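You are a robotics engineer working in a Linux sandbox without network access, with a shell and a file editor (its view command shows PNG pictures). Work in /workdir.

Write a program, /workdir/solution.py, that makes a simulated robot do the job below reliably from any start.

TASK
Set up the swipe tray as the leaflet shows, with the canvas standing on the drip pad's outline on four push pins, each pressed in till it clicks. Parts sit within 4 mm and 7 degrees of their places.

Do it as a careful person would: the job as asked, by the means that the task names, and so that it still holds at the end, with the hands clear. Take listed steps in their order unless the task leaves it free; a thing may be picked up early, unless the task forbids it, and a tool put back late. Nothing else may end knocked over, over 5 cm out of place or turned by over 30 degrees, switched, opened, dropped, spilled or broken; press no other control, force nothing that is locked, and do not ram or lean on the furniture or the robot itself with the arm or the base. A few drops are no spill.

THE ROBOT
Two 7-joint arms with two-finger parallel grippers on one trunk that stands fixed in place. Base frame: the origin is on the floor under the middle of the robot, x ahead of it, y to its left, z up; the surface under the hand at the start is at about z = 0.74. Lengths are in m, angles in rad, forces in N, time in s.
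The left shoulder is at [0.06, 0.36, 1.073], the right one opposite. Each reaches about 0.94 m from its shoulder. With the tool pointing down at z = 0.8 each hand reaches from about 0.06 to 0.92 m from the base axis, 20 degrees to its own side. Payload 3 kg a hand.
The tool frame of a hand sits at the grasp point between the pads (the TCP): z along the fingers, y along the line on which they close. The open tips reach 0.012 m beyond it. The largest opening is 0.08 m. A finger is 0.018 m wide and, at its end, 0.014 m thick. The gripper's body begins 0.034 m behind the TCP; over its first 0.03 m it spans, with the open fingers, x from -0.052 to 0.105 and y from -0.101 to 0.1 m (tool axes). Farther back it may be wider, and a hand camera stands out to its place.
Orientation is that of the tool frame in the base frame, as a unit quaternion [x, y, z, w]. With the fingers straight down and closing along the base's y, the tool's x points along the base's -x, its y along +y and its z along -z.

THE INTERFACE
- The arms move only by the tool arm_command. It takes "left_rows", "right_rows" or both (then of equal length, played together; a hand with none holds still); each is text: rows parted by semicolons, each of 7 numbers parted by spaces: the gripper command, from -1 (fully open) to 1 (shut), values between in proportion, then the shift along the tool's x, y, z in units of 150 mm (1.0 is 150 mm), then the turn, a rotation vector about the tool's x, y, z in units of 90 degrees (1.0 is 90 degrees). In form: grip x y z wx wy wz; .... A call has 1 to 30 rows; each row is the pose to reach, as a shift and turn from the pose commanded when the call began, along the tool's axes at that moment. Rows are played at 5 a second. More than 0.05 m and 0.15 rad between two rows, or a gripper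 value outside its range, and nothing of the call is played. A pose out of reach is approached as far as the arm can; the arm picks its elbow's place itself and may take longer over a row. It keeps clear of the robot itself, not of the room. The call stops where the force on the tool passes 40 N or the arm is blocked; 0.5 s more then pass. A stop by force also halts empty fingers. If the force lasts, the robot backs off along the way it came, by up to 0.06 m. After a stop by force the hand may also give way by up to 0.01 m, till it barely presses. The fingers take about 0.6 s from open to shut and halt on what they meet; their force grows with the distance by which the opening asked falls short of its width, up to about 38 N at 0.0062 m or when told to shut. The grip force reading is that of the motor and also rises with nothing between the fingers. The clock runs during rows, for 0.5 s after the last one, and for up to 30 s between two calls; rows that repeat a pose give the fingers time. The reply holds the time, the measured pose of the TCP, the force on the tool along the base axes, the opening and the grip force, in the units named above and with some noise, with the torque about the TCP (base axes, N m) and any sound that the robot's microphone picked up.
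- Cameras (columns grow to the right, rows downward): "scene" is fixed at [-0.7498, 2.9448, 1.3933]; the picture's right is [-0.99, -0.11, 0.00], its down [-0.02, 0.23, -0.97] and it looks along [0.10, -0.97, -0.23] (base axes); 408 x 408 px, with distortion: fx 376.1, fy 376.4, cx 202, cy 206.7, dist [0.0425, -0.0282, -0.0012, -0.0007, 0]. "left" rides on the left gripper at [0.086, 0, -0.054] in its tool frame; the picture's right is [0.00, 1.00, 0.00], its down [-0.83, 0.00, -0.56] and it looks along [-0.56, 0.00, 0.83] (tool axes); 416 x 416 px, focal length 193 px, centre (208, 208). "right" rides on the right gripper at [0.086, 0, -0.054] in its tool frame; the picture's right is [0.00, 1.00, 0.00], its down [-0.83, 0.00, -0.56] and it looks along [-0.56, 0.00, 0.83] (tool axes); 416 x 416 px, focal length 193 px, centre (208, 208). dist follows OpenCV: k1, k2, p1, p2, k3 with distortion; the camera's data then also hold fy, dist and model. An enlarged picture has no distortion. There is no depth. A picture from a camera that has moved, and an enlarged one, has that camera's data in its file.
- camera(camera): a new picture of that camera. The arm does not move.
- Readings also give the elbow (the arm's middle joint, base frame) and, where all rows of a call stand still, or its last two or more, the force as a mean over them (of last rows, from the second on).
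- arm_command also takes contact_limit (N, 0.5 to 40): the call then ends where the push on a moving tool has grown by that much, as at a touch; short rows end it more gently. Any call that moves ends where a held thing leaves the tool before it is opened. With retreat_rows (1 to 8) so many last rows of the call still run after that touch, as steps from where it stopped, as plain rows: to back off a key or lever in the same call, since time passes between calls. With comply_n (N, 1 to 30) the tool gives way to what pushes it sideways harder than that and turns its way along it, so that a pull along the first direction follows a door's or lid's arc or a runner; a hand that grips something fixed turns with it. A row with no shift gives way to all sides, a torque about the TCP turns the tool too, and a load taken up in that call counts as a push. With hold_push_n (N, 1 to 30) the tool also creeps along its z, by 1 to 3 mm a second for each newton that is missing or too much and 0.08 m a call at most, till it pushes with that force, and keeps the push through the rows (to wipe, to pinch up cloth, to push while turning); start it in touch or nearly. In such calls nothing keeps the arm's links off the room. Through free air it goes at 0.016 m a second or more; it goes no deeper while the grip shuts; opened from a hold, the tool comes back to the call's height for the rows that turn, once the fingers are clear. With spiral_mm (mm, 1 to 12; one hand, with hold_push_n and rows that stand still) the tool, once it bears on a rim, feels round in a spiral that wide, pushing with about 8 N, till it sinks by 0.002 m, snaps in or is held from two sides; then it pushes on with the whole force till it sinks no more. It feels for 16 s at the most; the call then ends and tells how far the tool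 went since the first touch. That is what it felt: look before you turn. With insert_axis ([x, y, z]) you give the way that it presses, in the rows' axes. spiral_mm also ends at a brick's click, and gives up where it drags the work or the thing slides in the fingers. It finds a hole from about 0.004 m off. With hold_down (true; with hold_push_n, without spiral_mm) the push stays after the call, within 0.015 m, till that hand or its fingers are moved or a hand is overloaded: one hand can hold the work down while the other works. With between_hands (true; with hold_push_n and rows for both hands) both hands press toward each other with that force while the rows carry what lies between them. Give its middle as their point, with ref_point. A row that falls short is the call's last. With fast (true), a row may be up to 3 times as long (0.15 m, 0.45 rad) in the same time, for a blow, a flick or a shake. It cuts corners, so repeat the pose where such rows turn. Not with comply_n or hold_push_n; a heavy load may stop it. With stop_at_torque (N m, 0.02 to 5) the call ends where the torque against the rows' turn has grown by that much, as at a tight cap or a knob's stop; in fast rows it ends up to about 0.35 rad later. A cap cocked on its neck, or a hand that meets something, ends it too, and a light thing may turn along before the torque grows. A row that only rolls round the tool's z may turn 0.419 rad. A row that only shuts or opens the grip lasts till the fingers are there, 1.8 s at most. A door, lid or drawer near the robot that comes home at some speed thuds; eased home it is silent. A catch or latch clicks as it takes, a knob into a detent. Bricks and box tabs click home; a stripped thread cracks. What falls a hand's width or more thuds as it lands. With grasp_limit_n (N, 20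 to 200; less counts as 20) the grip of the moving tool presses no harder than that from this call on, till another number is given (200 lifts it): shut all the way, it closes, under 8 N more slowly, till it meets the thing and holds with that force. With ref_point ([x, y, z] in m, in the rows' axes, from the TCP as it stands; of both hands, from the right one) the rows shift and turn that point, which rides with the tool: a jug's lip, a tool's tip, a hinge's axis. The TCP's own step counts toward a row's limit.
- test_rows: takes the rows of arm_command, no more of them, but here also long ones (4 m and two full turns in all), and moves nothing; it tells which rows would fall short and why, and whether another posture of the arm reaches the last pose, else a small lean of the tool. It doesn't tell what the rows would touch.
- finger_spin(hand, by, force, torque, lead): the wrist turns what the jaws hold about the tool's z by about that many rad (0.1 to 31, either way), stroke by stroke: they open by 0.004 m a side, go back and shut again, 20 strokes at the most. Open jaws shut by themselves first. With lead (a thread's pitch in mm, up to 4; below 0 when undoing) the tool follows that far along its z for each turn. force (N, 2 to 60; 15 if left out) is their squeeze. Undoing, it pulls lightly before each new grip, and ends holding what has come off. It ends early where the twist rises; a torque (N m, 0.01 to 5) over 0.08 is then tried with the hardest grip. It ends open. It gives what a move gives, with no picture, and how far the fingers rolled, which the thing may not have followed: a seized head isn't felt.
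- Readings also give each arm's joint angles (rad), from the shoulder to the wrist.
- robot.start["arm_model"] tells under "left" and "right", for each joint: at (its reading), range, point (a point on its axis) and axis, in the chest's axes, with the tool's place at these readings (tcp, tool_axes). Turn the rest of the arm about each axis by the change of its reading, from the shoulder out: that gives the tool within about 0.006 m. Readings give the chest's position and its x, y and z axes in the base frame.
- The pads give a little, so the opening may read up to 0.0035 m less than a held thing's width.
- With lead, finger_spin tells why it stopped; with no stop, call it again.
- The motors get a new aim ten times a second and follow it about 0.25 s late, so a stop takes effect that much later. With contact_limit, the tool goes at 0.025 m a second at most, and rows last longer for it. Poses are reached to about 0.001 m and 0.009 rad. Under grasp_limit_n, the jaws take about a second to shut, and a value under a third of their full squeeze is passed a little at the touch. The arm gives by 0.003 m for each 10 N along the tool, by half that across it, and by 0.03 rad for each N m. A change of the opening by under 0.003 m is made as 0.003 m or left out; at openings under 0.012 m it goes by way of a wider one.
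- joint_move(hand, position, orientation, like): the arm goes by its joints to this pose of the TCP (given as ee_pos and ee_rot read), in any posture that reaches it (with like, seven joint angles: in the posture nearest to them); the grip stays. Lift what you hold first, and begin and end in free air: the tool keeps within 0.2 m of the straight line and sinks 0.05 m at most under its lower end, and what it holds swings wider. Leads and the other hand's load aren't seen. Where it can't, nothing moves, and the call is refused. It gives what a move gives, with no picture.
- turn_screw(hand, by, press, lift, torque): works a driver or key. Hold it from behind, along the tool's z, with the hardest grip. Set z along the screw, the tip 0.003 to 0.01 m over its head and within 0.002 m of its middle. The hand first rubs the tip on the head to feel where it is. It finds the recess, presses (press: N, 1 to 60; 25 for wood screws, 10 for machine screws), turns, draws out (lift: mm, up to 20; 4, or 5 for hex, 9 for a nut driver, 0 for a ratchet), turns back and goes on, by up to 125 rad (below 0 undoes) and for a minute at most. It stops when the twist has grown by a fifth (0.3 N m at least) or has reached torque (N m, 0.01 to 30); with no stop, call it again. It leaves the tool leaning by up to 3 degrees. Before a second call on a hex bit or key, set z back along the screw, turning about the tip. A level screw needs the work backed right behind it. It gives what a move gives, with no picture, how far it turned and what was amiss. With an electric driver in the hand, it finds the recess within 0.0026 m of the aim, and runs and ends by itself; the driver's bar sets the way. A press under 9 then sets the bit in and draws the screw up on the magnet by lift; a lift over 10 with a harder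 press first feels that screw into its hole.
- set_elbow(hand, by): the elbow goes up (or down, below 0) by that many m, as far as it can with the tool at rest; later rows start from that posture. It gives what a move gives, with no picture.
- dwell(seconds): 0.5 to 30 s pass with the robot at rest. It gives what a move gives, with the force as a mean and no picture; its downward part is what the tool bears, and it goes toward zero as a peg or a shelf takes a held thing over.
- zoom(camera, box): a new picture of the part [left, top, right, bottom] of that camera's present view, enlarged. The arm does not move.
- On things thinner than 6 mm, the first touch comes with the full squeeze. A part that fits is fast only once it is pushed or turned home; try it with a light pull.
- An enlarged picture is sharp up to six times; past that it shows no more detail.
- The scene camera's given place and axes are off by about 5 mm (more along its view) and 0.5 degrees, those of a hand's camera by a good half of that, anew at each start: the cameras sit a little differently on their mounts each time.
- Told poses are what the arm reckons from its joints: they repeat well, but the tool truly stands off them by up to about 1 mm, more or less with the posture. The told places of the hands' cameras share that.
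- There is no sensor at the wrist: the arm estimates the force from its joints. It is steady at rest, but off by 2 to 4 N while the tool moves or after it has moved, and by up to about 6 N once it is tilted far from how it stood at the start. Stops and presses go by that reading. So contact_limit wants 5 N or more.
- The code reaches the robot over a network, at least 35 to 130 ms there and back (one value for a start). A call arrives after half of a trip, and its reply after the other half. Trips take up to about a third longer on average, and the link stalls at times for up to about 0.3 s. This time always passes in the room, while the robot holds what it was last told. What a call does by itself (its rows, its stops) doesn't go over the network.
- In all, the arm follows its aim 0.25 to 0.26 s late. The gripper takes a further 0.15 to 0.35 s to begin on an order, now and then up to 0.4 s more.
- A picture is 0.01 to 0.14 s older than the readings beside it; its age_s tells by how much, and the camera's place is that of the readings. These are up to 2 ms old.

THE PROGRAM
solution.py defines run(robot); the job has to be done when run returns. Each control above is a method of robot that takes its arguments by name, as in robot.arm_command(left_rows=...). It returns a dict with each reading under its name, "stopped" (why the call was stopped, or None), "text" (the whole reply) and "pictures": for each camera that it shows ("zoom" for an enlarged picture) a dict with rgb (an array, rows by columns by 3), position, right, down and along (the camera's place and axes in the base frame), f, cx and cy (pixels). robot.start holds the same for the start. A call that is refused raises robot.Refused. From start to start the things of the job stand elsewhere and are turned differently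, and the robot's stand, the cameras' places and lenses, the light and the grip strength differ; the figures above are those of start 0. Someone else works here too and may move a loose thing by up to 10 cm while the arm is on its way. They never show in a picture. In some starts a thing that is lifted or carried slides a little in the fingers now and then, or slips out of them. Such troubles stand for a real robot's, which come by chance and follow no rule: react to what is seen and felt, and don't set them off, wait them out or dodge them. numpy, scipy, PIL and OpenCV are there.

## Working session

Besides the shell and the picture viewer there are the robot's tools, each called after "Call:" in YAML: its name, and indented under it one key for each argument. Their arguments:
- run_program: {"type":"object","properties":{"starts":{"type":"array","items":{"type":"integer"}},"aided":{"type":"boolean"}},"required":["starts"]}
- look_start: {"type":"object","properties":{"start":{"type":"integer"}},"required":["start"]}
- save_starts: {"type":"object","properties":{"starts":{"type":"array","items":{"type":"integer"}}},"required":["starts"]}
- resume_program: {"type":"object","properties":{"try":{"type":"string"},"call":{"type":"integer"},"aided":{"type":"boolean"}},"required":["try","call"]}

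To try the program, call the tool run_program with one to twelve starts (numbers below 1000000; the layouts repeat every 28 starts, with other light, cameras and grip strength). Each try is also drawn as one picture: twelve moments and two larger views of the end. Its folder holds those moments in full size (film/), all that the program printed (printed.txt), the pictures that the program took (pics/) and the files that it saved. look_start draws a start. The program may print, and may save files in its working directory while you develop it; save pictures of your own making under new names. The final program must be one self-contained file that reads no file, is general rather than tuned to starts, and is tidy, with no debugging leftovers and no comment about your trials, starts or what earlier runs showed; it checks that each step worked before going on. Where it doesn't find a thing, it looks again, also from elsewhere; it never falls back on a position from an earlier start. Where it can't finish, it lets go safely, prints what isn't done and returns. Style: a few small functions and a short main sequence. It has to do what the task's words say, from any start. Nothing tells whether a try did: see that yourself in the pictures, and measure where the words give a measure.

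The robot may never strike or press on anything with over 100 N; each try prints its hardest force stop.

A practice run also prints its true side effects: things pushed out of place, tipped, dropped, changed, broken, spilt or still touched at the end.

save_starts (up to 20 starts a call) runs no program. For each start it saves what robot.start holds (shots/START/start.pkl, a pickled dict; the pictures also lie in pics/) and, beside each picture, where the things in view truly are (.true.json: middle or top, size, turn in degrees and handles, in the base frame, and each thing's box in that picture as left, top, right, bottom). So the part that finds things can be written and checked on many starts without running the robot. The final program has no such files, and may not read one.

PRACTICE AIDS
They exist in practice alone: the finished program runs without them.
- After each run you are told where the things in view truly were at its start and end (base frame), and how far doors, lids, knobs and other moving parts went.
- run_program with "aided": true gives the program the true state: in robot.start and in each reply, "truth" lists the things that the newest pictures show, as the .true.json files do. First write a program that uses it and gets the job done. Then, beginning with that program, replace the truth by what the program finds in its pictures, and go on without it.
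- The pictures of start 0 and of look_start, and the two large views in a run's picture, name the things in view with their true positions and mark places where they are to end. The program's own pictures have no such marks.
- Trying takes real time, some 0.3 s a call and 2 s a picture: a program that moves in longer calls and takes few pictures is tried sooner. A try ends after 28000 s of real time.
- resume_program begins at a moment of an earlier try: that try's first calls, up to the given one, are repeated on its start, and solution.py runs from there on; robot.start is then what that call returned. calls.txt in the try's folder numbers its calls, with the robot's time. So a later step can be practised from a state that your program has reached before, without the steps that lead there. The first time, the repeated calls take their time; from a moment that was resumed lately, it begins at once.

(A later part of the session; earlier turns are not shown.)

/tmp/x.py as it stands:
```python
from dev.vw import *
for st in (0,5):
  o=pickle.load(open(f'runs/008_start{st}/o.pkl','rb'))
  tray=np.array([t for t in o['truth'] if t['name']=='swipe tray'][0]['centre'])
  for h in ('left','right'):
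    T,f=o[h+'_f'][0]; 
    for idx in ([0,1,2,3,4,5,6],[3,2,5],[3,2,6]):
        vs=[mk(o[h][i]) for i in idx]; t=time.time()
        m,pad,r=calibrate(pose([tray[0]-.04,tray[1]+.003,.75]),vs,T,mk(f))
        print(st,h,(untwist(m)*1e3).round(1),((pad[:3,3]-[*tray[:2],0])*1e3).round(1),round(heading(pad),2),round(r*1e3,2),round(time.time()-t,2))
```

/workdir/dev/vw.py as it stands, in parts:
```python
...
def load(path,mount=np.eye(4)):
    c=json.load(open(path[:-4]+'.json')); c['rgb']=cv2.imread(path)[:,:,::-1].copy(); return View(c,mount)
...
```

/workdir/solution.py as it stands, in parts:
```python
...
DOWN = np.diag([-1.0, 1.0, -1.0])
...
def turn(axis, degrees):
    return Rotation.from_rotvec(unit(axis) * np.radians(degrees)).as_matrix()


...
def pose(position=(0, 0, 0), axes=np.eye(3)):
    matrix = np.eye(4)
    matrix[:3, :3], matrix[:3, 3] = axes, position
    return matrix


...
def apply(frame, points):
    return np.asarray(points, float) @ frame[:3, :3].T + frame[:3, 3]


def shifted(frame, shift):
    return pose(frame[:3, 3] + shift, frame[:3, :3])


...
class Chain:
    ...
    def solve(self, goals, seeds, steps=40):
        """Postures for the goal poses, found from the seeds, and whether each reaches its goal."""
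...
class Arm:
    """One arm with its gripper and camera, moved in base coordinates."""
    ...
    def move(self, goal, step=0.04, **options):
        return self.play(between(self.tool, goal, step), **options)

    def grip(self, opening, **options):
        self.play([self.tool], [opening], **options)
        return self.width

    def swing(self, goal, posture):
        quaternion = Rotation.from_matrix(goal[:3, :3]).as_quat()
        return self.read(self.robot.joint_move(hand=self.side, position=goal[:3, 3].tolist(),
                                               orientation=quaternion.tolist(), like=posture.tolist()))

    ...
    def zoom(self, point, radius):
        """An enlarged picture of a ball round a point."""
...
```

```bash
cd /workdir; ls dev; sed -i 's/gain = 3 if view is fingers else 1/gain = 20 if view is fingers else 1/' dev/p5_things.py; python3 - < /tmp/x.py
```

```text
base.py
cal0.py
p1_core.py
p2_shapes.py
p3_sight.py
p4_arm.py
p5_things.py
t1.py
vw.py
0 left [ 4.3  1.9  0.4  0.1 -1.9 -2.9] [-43.4  -0.8 753.1] 0.01 0.12 0.1
0 left [ 4.   1.9  0.4 -0.1 -0.1 -3.7] [-43.5  -0.7 753.3] 0.09 0.11 0.04
0 left [ 3.9  1.8  0.4 -0.8  1.1 -4. ] [-43.3  -0.7 753.2] 0.15 0.11 0.04
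0 right [ 1.  -1.8  3.3  3.4 -1.8  3.9] [-42.7   0.8 752.3] -0.36 0.15 0.08
0 right [ 0.6 -2.1  3.4  0.7  1.7  2.5] [-41.7   0.4 753.1] -0.27 0.12 0.04
0 right [ 0.1 -2.2  3.5 -1.3  5.   1.2] [-41.8   1.2 753.1] -0.18 0.12 0.04
5 left [-0.  -0.1 -2.1 -2.4  6.8 -8.9] [-43.2   0.2 752.5] 0.32 0.16 0.08
5 left [ 0.1 -0.3 -2.1 -4.1  6.  -8.7] [-43.    0.1 752.7] 0.26 0.15 0.05
5 left [-0.  -0.3 -2.1 -3.6  6.7 -8.9] [-43.    0.2 752.8] 0.32 0.15 0.05
5 right [-0.6 -3.1  1.4 -4.3 -8.1  6.4] [-42.7  -0.1 752.7] -0.32 0.19 0.09
5 right [ -0.2  -3.3   1.5  -6.4 -10.6   7.5] [-42.5  -0.3 752.8] -0.4 0.18 0.04
5 right [-0.7 -3.2  1.5 -5.6 -7.3  6.2] [-42.8  -0.1 752.7] -0.27 0.18 0.04
```

```bash
cd /workdir; ls dev runs; cat dev/p1_core.py dev/p2_shapes.py
```

```text
dev:
base.py
cal0.py
p1_core.py
p2_shapes.py
p3_sight.py
p4_arm.py
p5_things.py
t1.py
vw.py

runs:
003_start1
004_start0
005_start0
006_start0
007_start0
008_start0
008_start5
009_start0
"""Set up the swipe tray: pins into the canvas, canvas onto the pad, pots, card and stylus."""
import itertools

import cv2
import numpy as np
from scipy import ndimage, optimize, spatial
from scipy.spatial.transform import Rotation

X, Y, Z = np.eye(3)
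DOWN = np.diag([-1.0, 1.0, -1.0])


# ---------------------------------------------------------------- geometry

class Trouble(Exception):
    """A step went otherwise than planned."""


def unit(v):
    v = np.asarray(v, float)
    return v / np.maximum(np.linalg.norm(v, axis=-1, keepdims=True), 1e-12)


def turn(axis, degrees):
    return Rotation.from_rotvec(unit(axis) * np.radians(degrees)).as_matrix()


def angle(a, b):
    return np.degrees(np.arccos(np.clip(unit(a) @ unit(b), -1, 1)))


def pose(position=(0, 0, 0), axes=np.eye(3)):
    matrix = np.eye(4)
    matrix[:3, :3], matrix[:3, 3] = axes, position
    return matrix


def twist(values):
    """The pose given by a shift and a rotation vector."""
    return pose(values[:3], Rotation.from_rotvec(values[3:6]).as_matrix())


def untwist(frame):
    return np.r_[frame[:3, 3], Rotation.from_matrix(frame[:3, :3]).as_rotvec()]


def inverse(frame):
    return pose(-frame[:3, :3].T @ frame[:3, 3], frame[:3, :3].T)


def apply(frame, points):
    return np.asarray(points, float) @ frame[:3, :3].T + frame[:3, 3]


def shifted(frame, shift):
    return pose(frame[:3, 3] + shift, frame[:3, :3])


def heading(frame):
    return np.degrees(np.arctan2(frame[1, 0], frame[0, 0]))


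def between(start, end, step=0.04, degrees=7.5):
    """Poses along the straight way from start (left out) to end."""
    way = untwist(inverse(start) @ end)
    count = max(np.linalg.norm(way[:3]) / step, np.degrees(np.linalg.norm(way[3:])) / degrees, 1)
    return [start @ twist(way * part) for part in np.linspace(0, 1, int(np.ceil(count)) + 1)[1:]]


def mm(*values):
    return np.array(values, float) / 1000


def aligning(source, target):
    """The least rotation that takes one direction to another."""
    return Rotation.align_vectors([target], [source])[0].as_matrix()


def grid(*ranges):
    return np.stack(np.meshgrid(*ranges, indexing="ij"), -1).reshape(-1, len(ranges))


def spaced(low, high, step):
    return np.linspace(low, high, int(np.ceil((high - low) / step - 1e-6)) + 1)


# ---------------------------------------------------------------- shapes (given in mm)

class Block:
    """A box, by its extent along x, y and z."""

    def __init__(self, *spans):
        self.low, self.high = mm(*spans).T

    def holds(self, points):
        return np.all((points > self.low) & (points < self.high), -1)

    def surface(self, step):
        sides = [spaced(low, high, step) for low, high in zip(self.low, self.high)]
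        return np.concatenate([grid(*sides[:k], sides[k][[0, -1]], *sides[k + 1:]) for k in range(3)])

    def curves(self, eye):
        ends = list(zip(self.low, self.high))
        lines = [grid(*ends[:k], spaced(*ends[k], 0.004)[1:-1], *ends[k + 1:]) for k in range(3)]
        return np.concatenate(lines), np.repeat(np.eye(3), [len(line) for line in lines], 0)


class Lathe:
    """A solid of revolution about z, by heights and radii."""

    def __init__(self, *profile, at=(0, 0)):
        self.heights, self.radii = mm(*profile).T
        self.at = mm(*at, 0)

    def holds(self, points):
        points = points - self.at
        return np.hypot(points[..., 0], points[..., 1]) < np.interp(points[..., 2], self.heights, self.radii, -1, -1)

    def surface(self, step):
        corners = np.c_[np.r_[0, self.radii, 0], np.r_[self.heights[0], self.heights, self.heights[-1]]]
        profile = np.concatenate([a + np.outer(spaced(0, 1, step / (np.linalg.norm(b - a) + 1e-9)), b - a)
                                  for a, b in zip(corners, corners[1:])])
        return self.at + np.concatenate([ring(r, h, int(6.3 * r / step) + 3)[0] for r, h in profile])

    def curves(self, eye):
        """The rims, and the lines along which the flanks turn away from the eye."""
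        eye = eye - self.at
        found = [ring(r, h, 32) for r, h in zip(self.radii, self.heights)]
        for h, rise, r, flare in zip(self.heights, np.diff(self.heights), self.radii, np.diff(self.radii)):
            cosine = (r + flare / rise * (eye[2] - h)) / np.hypot(eye[0], eye[1])
            parts = spaced(0, 1, 0.002 / np.hypot(rise, flare))[1:-1, None]
            for sign in (-1, 1) if abs(cosine) < 1 else ():
                bearing = np.arctan2(eye[1], eye[0]) + sign * np.arccos(cosine)
                out = np.array([np.cos(bearing), np.sin(bearing), 0])
                line = flare * out + rise * Z
                found.append((r * out + h * Z + parts * line, unit(line) + 0 * parts))
        points, tangents = map(np.concatenate, zip(*found))
        return points + self.at, tangents


def ring(radius, height, count, at=(0, 0)):
    """Points on a level circle with their tangents, clockwise from above."""
    bearing = np.linspace(0, 2 * np.pi, count, endpoint=False)
    out = np.c_[np.cos(bearing), np.sin(bearing), 0 * bearing]
    return radius * out + [*at, height], np.cross(out, Z)


def polygon(corners, step=0.008):
    """Points along a closed line with their tangents."""
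    corners = np.asarray(corners, float)
    sides = [(a + np.outer(spaced(0, 1, step / np.linalg.norm(b - a))[1:-1], b - a), unit(b - a))
             for a, b in zip(corners, np.roll(corners, -1, 0))]
    return np.concatenate([p for p, _ in sides]), np.concatenate([t + 0 * p for p, t in sides])


def rectangle(xs, ys, height, step=0.008):
    return polygon(mm(*[(xs[i], ys[j], height) for i, j in ((0, 0), (0, 1), (1, 1), (1, 0))]), step)


def joined(*curves):
    return tuple(map(np.concatenate, zip(*curves)))


def hand_blocks(opening):
    """The gripper in its tool frame: the fingers first, then the body with its cameras."""
    fingers = []
    for inner, outer, wide, zs in ((0, 15, 9, (-8, 11.3)), (5, 21, 10, (-17, -8)), (10, 26.5, 11, (-37, -17))):
        inner, outer = inner + 500 * opening, outer + 500 * opening
        fingers += [Block((-wide, wide), ys, zs) for ys in ((inner, outer), (-outer, -inner))]
    body = [Block((-21, 21), (-104, 104), (-115, -36)), Block((-52, -28), (-17, 17), (-86, -48)),
            Block((20, 80), (-6, 6), (-102, -70)), Block((76, 99), (-14, 14), (-86, -52)),
            Block((99, 111), (-14, 14), (-82, -63)), Lathe((-265, 50), (-110, 46))]
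    return fingers, body
```

```bash
cd /workdir; cat dev/p3_sight.py dev/p4_arm.py
```

```text
# ---------------------------------------------------------------- pictures

class View:
    """A picture with its camera, and a mask of what the hand leaves free."""

    def __init__(self, picture, mount):
        self.rgb = np.asarray(picture["rgb"], np.float32)
        axes = np.column_stack([picture[name] for name in ("right", "down", "along")])
        self.told = pose(picture["position"], Rotation.from_matrix(axes).as_matrix())
        self.frame = self.told @ mount
        self.focal = picture["f"]
        self.centre = np.array([picture["cx"], picture["cy"]]) - 0.5
        self.free = np.ones(self.rgb.shape[:2], np.uint8)

    @property
    def eye(self):
        return self.frame[:3, 3]

    def pixels(self, points):
        local = (np.asarray(points) - self.eye) @ self.frame[:3, :3]
        return self.centre + self.focal * local[..., :2] / np.maximum(local[..., 2:], 0.002)

    def hide(self, points):
        """Mask the convex outline of these points."""
        cv2.fillConvexPoly(self.free, cv2.convexHull(np.round(self.pixels(points)).astype(np.int32)), 0)

    def hide_hand(self, tool, opening):
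        fingers, body = hand_blocks(opening)
        for block in fingers + body[:1]:
            self.hide(apply(tool, block.surface(1)))

    def colours(self, points, blur=0):
        """The colours seen at points in the room; NaN where they are hidden or outside."""
        image = cv2.GaussianBlur(self.rgb, (0, 0), blur) if blur > 0.4 else self.rgb
        image = np.where(self.free[..., None], image, np.float32(np.nan))
        flat = self.pixels(points).reshape(-1, 2).astype(np.float32)
        padded = np.resize(flat, (len(flat) // 2048 + 1, 2048, 2))
        found = cv2.remap(image, padded, None, cv2.INTER_LINEAR, borderValue=(np.nan,) * 4)
        return found.reshape(-1, 3)[:len(flat)].reshape(np.shape(points))


def share(first, second, floor=25):
    return (first - second) / (first + second + floor)


def green(rgb):
    r, g, b = np.moveaxis(rgb, -1, 0)
    return np.clip(5 * np.minimum(share(g, r) - 0.03, 1.5 * share(g, b)), 0, 1)


def red(rgb):
    r, g, b = np.moveaxis(rgb, -1, 0)
    return np.clip(6 * (share(r, g) - 0.2), 0, 1) * np.clip(3 - 8 * share(g, b), 0, 1)


def purple(rgb):
    r, g, b = np.moveaxis(rgb, -1, 0)
    return np.clip(10 * np.minimum(share(b, g), 2 * share(r, g)), 0, 1)


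def wooden(rgb):
    return 6 * share(rgb[..., 0], rgb[..., 2])


def dark(rgb):
    return -np.log(rgb.mean(-1) + 10)


def edge_of(feature):
    """A cue: the feature is stronger inside an edge than outside."""
    return lambda inner, middle, outer: feature(inner) - feature(outer)


def line_of(feature, sign=1):
    """A cue: the feature is stronger (or weaker) on a line than on both its sides."""
    return lambda inner, middle, outer: np.minimum(sign * (feature(middle) - feature(inner)),
                                                   sign * (feature(middle) - feature(outer)))


def any_edge(inner, middle, outer):
    return 4 * np.linalg.norm(share(inner, outer), axis=-1)


class Model:
    """What a thing looks like: solids whose outline shows by a cue, and marks that show by their own."""

    def __init__(self, solids, cue=None, marks=()):
        self.solids, self.cue, self.marks = solids, cue, marks
        self.skin = np.concatenate([solid.surface(0.0008) for solid in solids])
        self.hull = self.skin[spatial.ConvexHull(self.skin).vertices]
        self.radius = np.linalg.norm(self.hull, axis=1).max()

    def outline(self, eye):
        points, tangents = joined(*[solid.curves(eye) for solid in self.solids])
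        rays = unit(points - eye)
        normals = unit(np.cross(tangents, rays))
        depths = 2 * self.radius * np.linspace(-1, 1, 41) ** 3
        along = points[:, None] + depths[:, None] * rays[:, None]
        outer, inner = (np.any([solid.holds(along + side * normals[:, None]).any(1) for solid in self.solids], 0)
                        for side in (0.0004, -0.0004))
        keep = outer != inner
        return points[keep], np.where(inner[keep, None], normals[keep], -normals[keep])

    def edges(self, frame, view):
        """For each cue the points to look at, their normals across the line of sight, and its width."""
        eye = apply(inverse(frame), view.eye)
        found = [(*self.outline(eye), self.cue, 0)] if self.cue else []
        for (points, tangents), cue, width in self.marks:
            found.append((points, unit(np.cross(tangents, points - eye)), cue, width))
        return [(apply(frame, points), normals @ frame[:3, :3].T, cue, width) for points, normals, cue, width in found]


def trace(view, points, normals, cue, width, reach):
    """How far along each normal the cue is strongest, and how strong it is there (NaN where hidden)."""
    pixel = np.linalg.norm(points.mean(0) - view.eye) / view.focal
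    step = max(reach / 16, pixel / 4)
    gap = int(np.ceil(max(width, 1.3 * pixel, reach / 8) / step))
    count = max(int(reach / step), 3)
    offsets = step * np.arange(-count - gap, count + gap + 1)
    colours = view.colours(points[:, None] + offsets[:, None] * normals[:, None])
    colours = ndimage.convolve1d(colours, np.ones(gap | 1) / (gap | 1), axis=1, mode="nearest")
    response = cue(colours[:, :-2 * gap], colours[:, gap:-gap], colours[:, 2 * gap:])
    hidden = np.isnan(response[:, count - 1:count + 2]).any(1)
    response, offsets = np.nan_to_num(response), offsets[gap:-gap]
    best = (response / (response.max(1, keepdims=True) + 0.3) * (1 - 0.4 * (offsets / reach) ** 2)).argmax(1)
    strength = response[np.arange(len(best)), best]
    near = np.abs(np.arange(len(offsets)) - best[:, None]) <= gap
    weights = near * np.maximum(response - 0.6 * strength[:, None], 0) + 1e-9
    return weights @ offsets / weights.sum(1), np.where(hidden, np.nan, strength)


def observe(model, frame, view, reach, visible=None):
    """The model's edges in a view: points, normals, how far off they show and how clearly."""
    found = []
    for points, normals, cue, width in model.edges(frame, view):
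        offsets, strength = trace(view, points, normals, cue, width, reach)
        seen = ~np.isnan(strength) & (visible(points, view) if visible else True)
        found.append((points[seen], normals[seen], offsets[seen], np.clip(5 * strength[seen] - 0.25, 0, 1)))
    return joined(*found)


def levers(points, normals, frame):
    """How far points move along their normals for a small twist of a frame that carries them."""
    return np.c_[normals @ frame[:3, :3], np.cross(points - frame[:3, 3], normals) @ frame[:3, :3]]


def robust_solve(rows, offsets, weights, scale, stiffness):
    change = np.zeros(rows.shape[1])
    for spread in scale * np.array([2, 1, 0.7, 0.5, 0.4]):
        trust = weights / (1 + ((offsets - rows @ change) / spread) ** 2) ** 2
        change = np.linalg.solve(rows.T @ (rows * trust[:, None]) + np.diag(stiffness), rows.T @ (trust * offsets))
    return change


FREE = np.array([1, 1, 1, 1e-4, 1e-4, 1e-4]) * 0.02
ROUND = FREE + [0, 0, 0, 0, 0, 1e6]
LEVEL = FREE + [0, 0, 0, 1e6, 1e6, 0]
FLAT = LEVEL + [0, 0, 1e6, 0, 0, 0]


def fit(model, frame, views, reaches=(4, 2, 1, 1), stiffness=FREE, visible=None):
    """Move a model onto its edges in the views; gives its frame and the share of its edges that agree."""
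    for reach in mm(*reaches):
        points, normals, offsets, weights = joined(*[observe(model, frame, view, reach, visible) for view in views])
        rows = levers(points, normals, frame)
        change = robust_solve(rows, offsets, weights, reach / 2, stiffness)
        frame = frame @ twist(change)
    agree = weights * np.exp(-((offsets - rows @ change) / (0.4 * reach)) ** 2)
    return frame, agree.sum() / max(len(agree), 30)


def search(model, frames, shifts, views, slack):
    """Try every frame with every shift; gives each frame's best score and place, the best first."""
    results = []
    for frame in frames:
        total, count = 0, 0
        for view in views:
            blur = 0.4 * slack * view.focal / np.linalg.norm(frame[:3, 3] - view.eye)
            for points, normals, cue, width in model.edges(frame, view):
                pick = slice(None, None, len(points) // 40 + 1)
                spots, across = points[pick] + shifts[:, None], max(width, slack) * normals[pick]
                response = cue(*view.colours(np.array([spots - across, spots, spots + across]), blur))
                total = total + np.nansum(np.sqrt(np.clip(response, 0, 1)), 1)
                count = count + np.sum(np.where(np.isnan(response), 0.3, 1), 1)
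        scores = total / count
        results.append((scores.max(), shifted(frame, shifts[scores.argmax()])))
    return sorted(results, key=lambda result: -result[0])


# ---------------------------------------------------------------- the arms

class Chain:
    """The kinematics of one arm, for many postures at once."""

    def __init__(self, model, chest):
        self.zero = np.array(model["at"])
        self.low, self.high = np.array(model["range"]).T
        self.points = np.array(model["point"]) + chest
        self.axes = unit(model["axis"])
        axes = Rotation.from_matrix(np.array(model["tool_axes"]).T).as_matrix()
        self.tool = pose(np.array(model["tcp"]) + chest, axes)

    def forward(self, postures):
        """The tool's poses, and a point on each joint's axis with that axis."""
        frame = np.tile(np.eye(4), (len(postures), 1, 1))
        points, axes = [], []
        for point, axis, by in zip(self.points, self.axes, (postures - self.zero).T):
            points.append(frame[:, :3, :3] @ point + frame[:, :3, 3])
            axes.append(frame[:, :3, :3] @ axis)
            cross = np.cross(np.eye(3), axis)
            joint = np.tile(np.eye(4), (len(postures), 1, 1))
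            joint[:, :3, :3] += np.sin(by)[:, None, None] * cross + (1 - np.cos(by))[:, None, None] * (cross @ cross)
            joint[:, :3, 3] = point - joint[:, :3, :3] @ point
            frame = frame @ joint
        return frame @ self.tool, np.stack(points, 1), np.stack(axes, 1)

    def solve(self, goals, seeds, steps=40):
        """Postures for the goal poses, found from the seeds, and whether each reaches its goal."""
        postures = np.array(seeds, float)
        middle, half = (self.low + self.high) / 2, (self.high - self.low) / 2
        for left in range(steps, -1, -1):
            tools, points, axes = self.forward(postures)
            spin = Rotation.from_matrix(goals[..., :3, :3] @ tools[:, :3, :3].transpose(0, 2, 1)).as_rotvec()
            error = np.concatenate([goals[..., :3, 3] - tools[:, :3, 3], 0.3 * spin], 1)
            if not left:
                return postures, np.linalg.norm(error, axis=1) < 0.001
            jacobian = np.concatenate([np.cross(axes, tools[:, None, :3, 3] - points), 0.3 * axes], 2)
            ease = -0.25 * ((postures - middle) / half) ** 7 * (left > 3)
            error -= np.einsum("nji,nj->ni", jacobian, ease)
            weights = np.linalg.solve(jacobian.transpose(0, 2, 1) @ jacobian + 2e-4 * np.eye(6), error[..., None])
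            change = (jacobian @ weights)[..., 0] + ease
            change /= np.maximum(1, np.abs(change).max(1, keepdims=True) / 0.35)
            postures = np.clip(postures + change, self.low + 0.08, self.high - 0.08)


class Arm:
    """One arm with its gripper and camera, moved in base coordinates."""

    def __init__(self, robot, side):
        self.robot, self.side = robot, side
        self.chain = Chain(robot.start["arm_model"][side], np.array(robot.start["chest position"]))
        self.mount = np.eye(4)
        self.opening = 0.08
        self.read(robot.start)
        self.camera = inverse(self.tool) @ View(robot.start["pictures"][side], self.mount).told

    def read(self, reply):
        self.reply = reply
        axes = Rotation.from_quat(reply[self.side + "_ee_rot"]).as_matrix()
        self.tool = pose(reply[self.side + "_ee_pos"], axes)
        self.width = reply[self.side + "_grip_width"]
        self.force = np.array(reply[self.side + "_wrist_force"])
        self.posture = np.array(reply[self.side + "_joint angles"])
        return reply["stopped"]

    def rows(self, poses, openings=None):
        openings = [self.opening] * len(poses) if openings is None else openings
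        scale = np.repeat([0.15, np.pi / 2], 3)
        rows = [[1 - opening / 0.04, *(untwist(inverse(self.tool) @ frame) / scale)]
                for frame, opening in zip(poses, openings)]
        return "; ".join(" ".join(f"{value:.5f}" for value in row) for row in rows)

    def play(self, poses, openings=None, **options):
        """Run through the poses; tells why the arm was stopped, if it was."""
        openings = [self.opening] * len(poses) if openings is None else openings
        for first in range(0, len(poses), 30):
            part = slice(first, first + 30)
            rows = self.rows(poses[part], openings[part])
            self.opening = openings[part][-1]
            stopped = self.read(self.robot.arm_command(**{self.side + "_rows": rows}, **options))
            if stopped:
                return stopped
        return None

    def move(self, goal, step=0.04, **options):
        return self.play(between(self.tool, goal, step), **options)

    def grip(self, opening, **options):
        self.play([self.tool], [opening], **options)
        return self.width

    def swing(self, goal, posture):
        quaternion = Rotation.from_matrix(goal[:3, :3]).as_quat()
        return self.read(self.robot.joint_move(hand=self.side, position=goal[:3, 3].tolist(),
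                                               orientation=quaternion.tolist(), like=posture.tolist()))

    def look(self):
        return View(self.robot.camera(camera=self.side)["pictures"][self.side], self.mount)

    def zoom(self, point, radius):
        """An enlarged picture of a ball round a point."""
        local = apply(inverse(self.tool @ self.camera @ self.mount), point)
        depth = max(local[2], 0.02)
        half = int(np.clip(193 * radius * np.linalg.norm(local) / depth ** 2, 35, 208))
        u, v = np.clip(208 + 193 * local[:2] / depth, half, 416 - half).astype(int).tolist()
        reply = self.robot.zoom(camera=self.side, box=[u - half, v - half, u + half, v + half])
        return View(reply["pictures"]["zoom"], self.mount)

    def aimed(self, point, distance, yaw, lean):
        """The tool's pose that sees a point clear of the fingers, the line of sight leaning by lean."""
        axes = turn(Z, yaw) @ turn(Y, 17 - lean) @ DOWN
        sight = turn(Z, yaw) @ turn(Y, -lean) @ -Z
        return pose(point - distance * sight - axes @ self.camera[:3, 3], axes)
```

```bash
cd /workdir; cat dev/p5_things.py dev/vw.py dev/t1.py
```

```text
# ---------------------------------------------------------------- the things of the job
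# The board's frame has its origin in the middle of the pad's outline, with the wells toward +x.

TABLE, BOARD_TOP, TRAY_FLOOR = mm(-12.8, -3.8, -0.8)
WELLS = {colour: (143.5, 150 - 60 * k) for k, colour in enumerate(("white", "copper", "teal", "navy", "umber", "yellow"))}
SOCKETS = [(168, y) for y in (234, 281, 328, 375)]
HOLES = [(x, y) for x in (-86.5, 86.5) for y in (-61, 61)]

OUTLINE = (rectangle((-81.1, 81.1), (-107.1, 107.1), 0), line_of(dark), 0.0022)
PAD = Model([Block((-90, 90), (-130, 130), (-1, 0))], marks=[OUTLINE])

PIN_PROFILE = ((-11.5, 12.5), (-9.5, 12.5), (-6, 6.7), (3, 6.3), (6.5, 11), (9.8, 11), (11.5, 3))
PIN = Model([Lathe(*PIN_PROFILE)], edge_of(green))
POT = Model([Lathe((-22.5, 17.5), (17.4, 23), (17.5, 25), (22.5, 25))], any_edge)


def fingertips():
    """The edges of the two open finger pads that the hand's own camera sees."""
    edges = [((8.8, 41.5, 10.25), (8.8, 47.5, 10.25), Z), ((8.8, 49.4, -3), (8.8, 49.4, 8), Y),
             ((-8.8, 41.5, -4.8), (-8.8, 46.5, -4.8), -Z), ((-8.8, 40.1, -3.5), (-8.8, 40.1, 0.5), -Y)]
    points, tangents = [], []
    for (start, end, out), mirror in itertools.product(edges, ([1, 1, 1], [1, -1, 1])):
        points.append(np.linspace(mm(*start), mm(*end), 6) * mirror)
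        tangents.append(np.tile(np.cross(out * mirror, X), (6, 1)))
    return Model([Block((-9, 9), (-50, 50), (-5, 10))], marks=[((np.concatenate(points), np.concatenate(tangents)), edge_of(dark), 0)])


FINGERTIPS = fingertips()


def calibrate(pad, views, tool, fingers):
    """The true place of a camera on its mount and the pad's frame, from views of the pad and of the fingers."""
    mount = np.eye(4)
    for reach in mm(12, 8, 5, 3, 2, 1.5):
        rows, offsets, weights = [], [], []
        for view in views + [fingers]:
            view.frame = view.told @ mount
            model, frame = (FINGERTIPS, tool) if view is fingers else (PAD, pad)
            points, normals, off, clear = observe(model, frame, view, min(reach, 0.008) if view is fingers else reach)
            gain = 20 if view is fingers else 1
            rows.append(np.c_[-levers(points, normals, view.frame), levers(points, normals, pad) * (view is not fingers)])
            offsets.append(off)
            weights.append(clear * gain ** 2)
        rows, offsets, weights = map(np.concatenate, (rows, offsets, weights))
        change = robust_solve(rows, offsets, weights, max(reach, 0.003), np.r_[FREE, LEVEL])
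        mount, pad = mount @ twist(change[:6]), pad @ twist(change[6:])
    return mount, pad, np.sqrt(np.average((offsets - rows @ change) ** 2, weights=weights))
import sys,glob,json,pickle,os,time
for _f in sorted(glob.glob('/workdir/dev/p[0-9]*.py')): exec(compile(open(_f).read(),_f,'exec'))
np.set_printoptions(precision=4,suppress=True,linewidth=200)
def mk(d):
    v=View.__new__(View); v.__dict__.update(d); v.rgb=v.rgb.astype(np.float32); v.free=d.get('free',np.ones(v.rgb.shape[:2],np.uint8)); return v
def load(path,mount=np.eye(4)):
    c=json.load(open(path[:-4]+'.json')); c['rgb']=cv2.imread(path)[:,:,::-1].copy(); return View(c,mount)
def rect(v,O,ex,ey,xr,yr,res,grid=0.01):
    xs=np.arange(xr[0],xr[1],res); ys=np.arange(yr[0],yr[1],res)
    P=np.array(O)+xs[None,:,None]*np.array(ex)+ys[:,None,None]*np.array(ey)
    uv=v.pixels(P).astype(np.float32)
    im=cv2.remap(np.ascontiguousarray(v.rgb[:,:,::-1]).astype(np.uint8),uv[...,0],uv[...,1],cv2.INTER_CUBIC)
    if grid:
        o=im.copy()
        for k in range(int(np.ceil(xr[0]/grid)),int(np.floor(xr[1]/grid))+1):
            x=int(round((k*grid-xr[0])/res)); cv2.line(o,(x,0),(x,len(ys)),(0,0,255) if k%5==0 else (255,255,0),1); cv2.putText(im,'%g'%round(k*grid*1000),(x+1,10),0,0.3,(255,0,255))
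        for k in range(int(np.ceil(yr[0]/grid)),int(np.floor(yr[1]/grid))+1):
            y=int(round((k*grid-yr[0])/res)); cv2.line(o,(0,y),(len(xs),y),(0,0,255) if k%5==0 else (255,255,0),1); cv2.putText(im,'%g'%round(k*grid*1000),(0,y-1),0,0.3,(255,0,255))
        im=cv2.addWeighted(im,0.8,o,0.2,0)
    return im
def bgr(v): return np.ascontiguousarray(v.rgb[:,:,::-1]).astype(np.uint8)
def dots(im,uv,col=(0,0,255),k=1):
    for u,v in np.asarray(uv).reshape(-1,2):
        u,v=int(round((u+.5)*k-.5)),int(round((v+.5)*k-.5))
        if 0<=u<im.shape[1] and 0<=v<im.shape[0]: im[v,u]=col
    return im
def sheet(ims,n=4,path='/tmp/a.png',size=None,flip=False):
    ims=[i[::-1,::-1] if flip else i for i in ims]
    if size: ims=[cv2.resize(i,(size,size),interpolation=cv2.INTER_AREA) for i in ims]
    h=max(i.shape[0] for i in ims); w=max(i.shape[1] for i in ims)
    ims=[np.pad(i,((0,h-i.shape[0]),(0,w-i.shape[1]),(0,0))) for i in ims]
    while len(ims)%n: ims.append(ims[0]*0)
    cv2.imwrite(path,np.vstack([np.hstack(ims[i:i+n]) for i in range(0,len(ims),n)]))

def draw(v,model,frame,im=None,col=(0,0,255),k=1):
    im=cv2.resize(bgr(v),None,fx=k,fy=k) if im is None else im
    for p,n,c,w in model.edges(frame,v): dots(im,v.pixels(p),col,k)
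    return im
import pickle,time
def run(robot):
    L,R=Arm(robot,'left'),Arm(robot,'right')
    tray=np.array([t for t in robot.start['truth'] if t['name']=='swipe tray'][0]['centre']); pad=np.array([tray[0]-0.043,tray[1],0.7528])
    out={'truth':robot.start['truth']}
    home={'left':pose([0.35,0.45,1.08],DOWN),'right':pose([0.35,-0.45,1.08],DOWN)}
    L.move(home['left']); R.move(home['right'])
    def go(A,g):
        q,ok=A.chain.solve(g,A.posture[None])
        if not ok[0]: print('noik'); return
        A.swing(g,q[0])
    for A,s in ((L,-1),(R,1)):
        go(A,A.aimed(pad,0.25,0,0)); out[A.side]=vars(A.zoom(pad,0.15))
        g=pose(pad+[0.0,0,0.09],turn(Y,45)@DOWN); go(A,g)
        out[A.side+'_f']=[]
        for w in (0.08,0.0):
            A.grip(w); out[A.side+'_f'].append((A.tool,vars(A.zoom(A.tool[:3,3],0.06 if w else 0.02))))
            if w: out[A.side+'_f'].append((A.tool,vars(A.zoom(apply(A.tool,[0,0.045,0]),0.018))))
        A.grip(0.08); A.move(shifted(A.tool,[0,0,.1]))
        o=np.array([*tray[:2],0])
        vs=[]
        if s<0: T=[([-0.043,0.155,0.765],0.06,0.17,0,0),([-0.043,0.155,0.765],0.06,0.2,90,55),([-0.043,0.155,0.765],0.06,0.2,0,55),([0.125,0.3,0.76],0.1,0.2,0,0),([0.125,0.3,0.76],0.1,0.2,0,50)]
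        else: T=[([-0.043,-0.16,0.79],0.04,0.17,0,0),([-0.043,-0.16,0.78],0.04,0.2,0,55),([0.1,-0.11,0.76],0.1,0.2,0,0),([0.1,-0.11,0.76],0.1,0.2,0,55),([0.147,-0.265,0.79],0.055,0.2,0,50),([0.147,-0.265,0.79],0.055,0.2,-90,45),([0.145,-0.361,0.82],0.08,0.22,0,55),([-0.004,-0.248,0.775],0.04,0.2,-90,65)]
        for P,r,d,yaw,lean in T:
            go(A,A.aimed(o+P,d,yaw,lean)); vs.append(vars(A.zoom(o+P,r)))
        out[A.side+'_g']=vs
        go(A,home[A.side])
    pickle.dump(out,open('o.pkl','wb'))
```

```bash
cd /workdir; ls . start0 start0/pics; python3 - <<'E'
import pickle
s=pickle.load(open('shots/13/start.pkl','rb'))
print(s.keys())
import json,glob
for f in glob.glob('shots/13/pics/*.true.json'):
    print(f)
t=json.load(open(glob.glob('shots/13/pics/*left*.true.json')[0]))
print(t)
E
```

```text
.:
dev
pics
runs
shots
solution.py
start0

start0:
pics

start0/pics:
000_left.json
000_left.png
000_right.json
000_right.png
000_scene.json
000_scene.png
dict_keys(['stopped', 'text', 'time', 'left_ee_pos', 'left_ee_rot', 'left_wrist_force', 'left_wrist_torque', 'left_grip_width', 'left_gripper_force', 'left_joint angles', 'left_elbow', 'right_ee_pos', 'right_ee_rot', 'right_wrist_force', 'right_wrist_torque', 'right_grip_width', 'right_gripper_force', 'right_joint angles', 'right_elbow', 'chest position', 'chest axes', 'pictures', 'arm_model'])
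shots/13/pics/000_scene.true.json
shots/13/pics/000_right.true.json
shots/13/pics/000_left.true.json
{'time_s': 0.0, 'things': [{'name': 'small blank canvas', 'centre': [0.44, 0.27, 0.757], 'size': [0.203, 0.152, 0.017], 'yaw': 0.0, 'tilt': 0, 'foot_top_z': [0.749, 0.766], 'box': [173, 0, 299, 109]}, {'name': 'white paint pot', 'centre': [0.54, -0.295, 0.771], 'size': [0.05, 0.05, 0.045], 'yaw': -90.0, 'tilt': 0, 'foot_top_z': [0.749, 0.794]}, {'name': 'copper paint pot', 'centre': [0.457, -0.313, 0.771], 'size': [0.05, 0.05, 0.045], 'yaw': 164.0, 'tilt': 0, 'foot_top_z': [0.749, 0.794]}, {'name': 'teal paint pot', 'centre': [0.6, -0.493, 0.762], 'size': [0.05, 0.05, 0.045], 'yaw': 171.0, 'tilt': 80, 'foot_top_z': [0.729, 0.794]}, {'name': 'umber paint pot', 'centre': [0.455, -0.39, 0.771], 'size': [0.05, 0.05, 0.045], 'yaw': -90.0, 'tilt': 0, 'foot_top_z': [0.749, 0.794]}, {'name': 'swipe card', 'centre': [0.617, -0.3, 0.787], 'size': [0.008, 0.07, 0.076], 'yaw': 0.0, 'tilt': 3, 'foot_top_z': [0.749, 0.825]}, {'name': 'dotting stylus', 'centre': [0.615, -0.396, 0.814], 'size': [0.009, 0.009, 0.13], 'yaw': -90.0, 'tilt': 1, 'foot_top_z': [0.749, 0.879]}, {'name': 'giant push pin', 'centre': [0.627, 0.363, 0.761], 'size': [0.025, 0.025, 0.033], 'yaw': 52.0, 'tilt': 94, 'foot_top_z': [0.744, 0.777], 'box': [269, 151, 289, 169]}, {'name': 'giant push pin', 'centre': [0.595, 0.293, 0.768], 'size': [0.025, 0.025, 0.033], 'yaw': -90.0, 'tilt': 0, 'foot_top_z': [0.752, 0.785], 'box': [233, 135, 249, 154]}, {'name': 'giant push pin', 'centre': [0.595, 0.246, 0.768], 'size': [0.025, 0.025, 0.033], 'yaw': -90.0, 'tilt': 0, 'foot_top_z': [0.752, 0.785], 'box': [206, 135, 221, 154]}, {'name': 'giant push pin', 'centre': [0.613, 0.194, 0.767], 'size': [0.025, 0.025, 0.033], 'yaw': 43.0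, 'tilt': 90, 'foot_top_z': [0.754, 0.779], 'box': [175, 147, 193, 161]}, {'name': 'swipe tray leaflet', 'centre': [0.788, -0.085, 0.873], 'size': [0.42, 0.193, 0.265], 'yaw': -94.0, 'tilt': 0, 'foot_top_z': [0.74, 1.005], 'box': [0, 184, 163, 356]}, {'name': 'swipe tray', 'centre': [0.47, -0.035, 0.773], 'size': [0.38, 0.28, 0.049], 'yaw': -90.0, 'tilt': 0, 'foot_top_z': [0.749, 0.798], 'box': [0, 0, 162, 151]}, {'name': 'swipe board', 'centre': [0.485, -0.035, 0.767], 'size': [0.82, 0.33, 0.054], 'yaw': -90.0, 'tilt': 0, 'foot_top_z': [0.74, 0.794], 'box': [0, 0, 317, 170]}]}
```

Call:
look_start:
  start: 13

```text
time: 0.0
left_ee_pos: [0.5887, 0.2378, 1.0411]
left_ee_rot: [0.0, 1.0, 0.0, 0.0]
left_wrist_force: [0.0, 0.0, 0.0]
left_wrist_torque: [0.0, 0.0, 0.0]
left_grip_width: 0.08
left_gripper_force: 0.1
left_joint angles: [0.141, 0.017, 0.087, 2.129, -0.002, 0.997, 0.229]
left_elbow: [0.145, 0.3411, 1.3882]
right_ee_pos: [0.5954, -0.3204, 1.0627]
right_ee_rot: [0.001, 1.0, 0.001, 0.0]
right_wrist_force: [0.0, 0.0, 0.0]
right_wrist_torque: [0.0, 0.0, 0.0]
right_grip_width: 0.08
right_gripper_force: 0.0
right_joint angles: [0.045, -0.024, 0.026, 2.121, 0.002, 1.045, 0.075]
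right_elbow: [0.1351, -0.354, 1.3909]
chest position: [0.0001, 0.0, 1.0729]
chest axes: [[1.0, 0.0004, 0.0], [-0.0004, 1.0, 0.0], [0.0, 0.0, 1.0]]
pictures: runs/010_start13/pics/000_scene.png, runs/010_start13/pics/000_right.png, runs/010_start13/pics/000_left.png
```

View /workdir/runs/010_start13/pics/000_left.png

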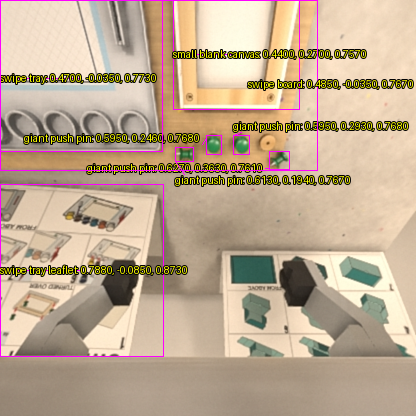

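View /workdir/runs/010_start13/pics/000_scene.png

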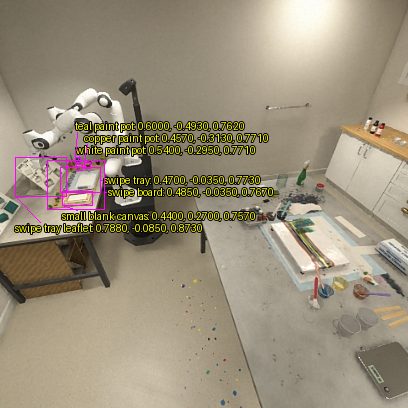

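```bash
cd /workdir; cat > dev/t1.py <<'E'
import pickle,time
np.set_printoptions(precision=4,suppress=True,linewidth=200)
def T(robot,name,src=None): return [t for t in (src or robot.start)['truth'] if t['name']==name]
def go(A,g):
    q,ok=A.chain.solve(g,A.posture[None])
    if not ok[0]: print('noik'); return
    A.swing(g,q[0])
def say(A,tag):
    r=A.reply
    extra=[l for l in r['text'].split('\n') if not l.startswith(('left_','right_','chest','time'))]
    print(tag,'t=%.1f'%r['time'],A.tool[:3,3],'F',A.force,'w %.4f'%A.width,r[A.side+'_gripper_force'],extra)
def run(robot):
    L,R=Arm(robot,'left'),Arm(robot,'right')
    out=[]
    can=np.array(T(robot,'small blank canvas')[0]['centre'])
    pins=[np.array(t['centre']) for t in T(robot,'giant push pin') if t['tilt']==0]
    for k,(p,h) in enumerate(zip(pins,[(0.0865,0.061),(0.0865,-0.061)])):
        Rg=turn(Z,-90)@DOWN
        L.opening=0.05
        go(L,pose(p+[0,0,0.08],Rg)); L.grip(0.05)
        v=L.zoom(p,0.03); out.append(vars(v))
        L.move(pose(p+[0,0,0.011],Rg)); say(L,'at')
        L.grip(0); say(L,'grip')
        L.move(shifted(L.tool,[0,0,0.06])); say(L,'lift')
        out.append(vars(L.zoom(apply(L.tool,[0,0,0.012]),0.03)))
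        rep=robot.camera(camera='left'); c=T(robot,'small blank canvas',rep); print(c)
        can=np.array(c[0]['centre']) if c else can
        hole=can+[*h,0.0085]
        go(L,pose(hole+[0,0,0.06],Rg))
        out.append(vars(L.zoom(hole,0.03)))
        rep=robot.camera(camera='left'); print(T(robot,'small blank canvas',rep),T(robot,'giant push pin',rep))
        L.move(pose(hole+[0,0,0.032],Rg)); say(L,'above')
        out.append(vars(L.zoom(hole,0.03)))
        z=0.032
        for i in range(12):
            z-=0.002
            L.move(pose(hole+[0.0015*k,0,z],Rg)); say(L,'z %.3f'%z)
            if L.force[2]>25 or abs(L.force[2])>25: break
        out.append(vars(L.zoom(hole,0.03)))
        L.grip(0.05); say(L,'open')
        L.move(shifted(L.tool,[0,0,0.06]))
        out.append(vars(L.zoom(hole,0.03)))
        rep=robot.camera(camera='left'); print(T(robot,'giant push pin',rep))
    pickle.dump(out,open('o.pkl','wb'))
E
cat dev/p[0-9]*.py dev/t1.py > solution.py
```

```text
(no output)
```

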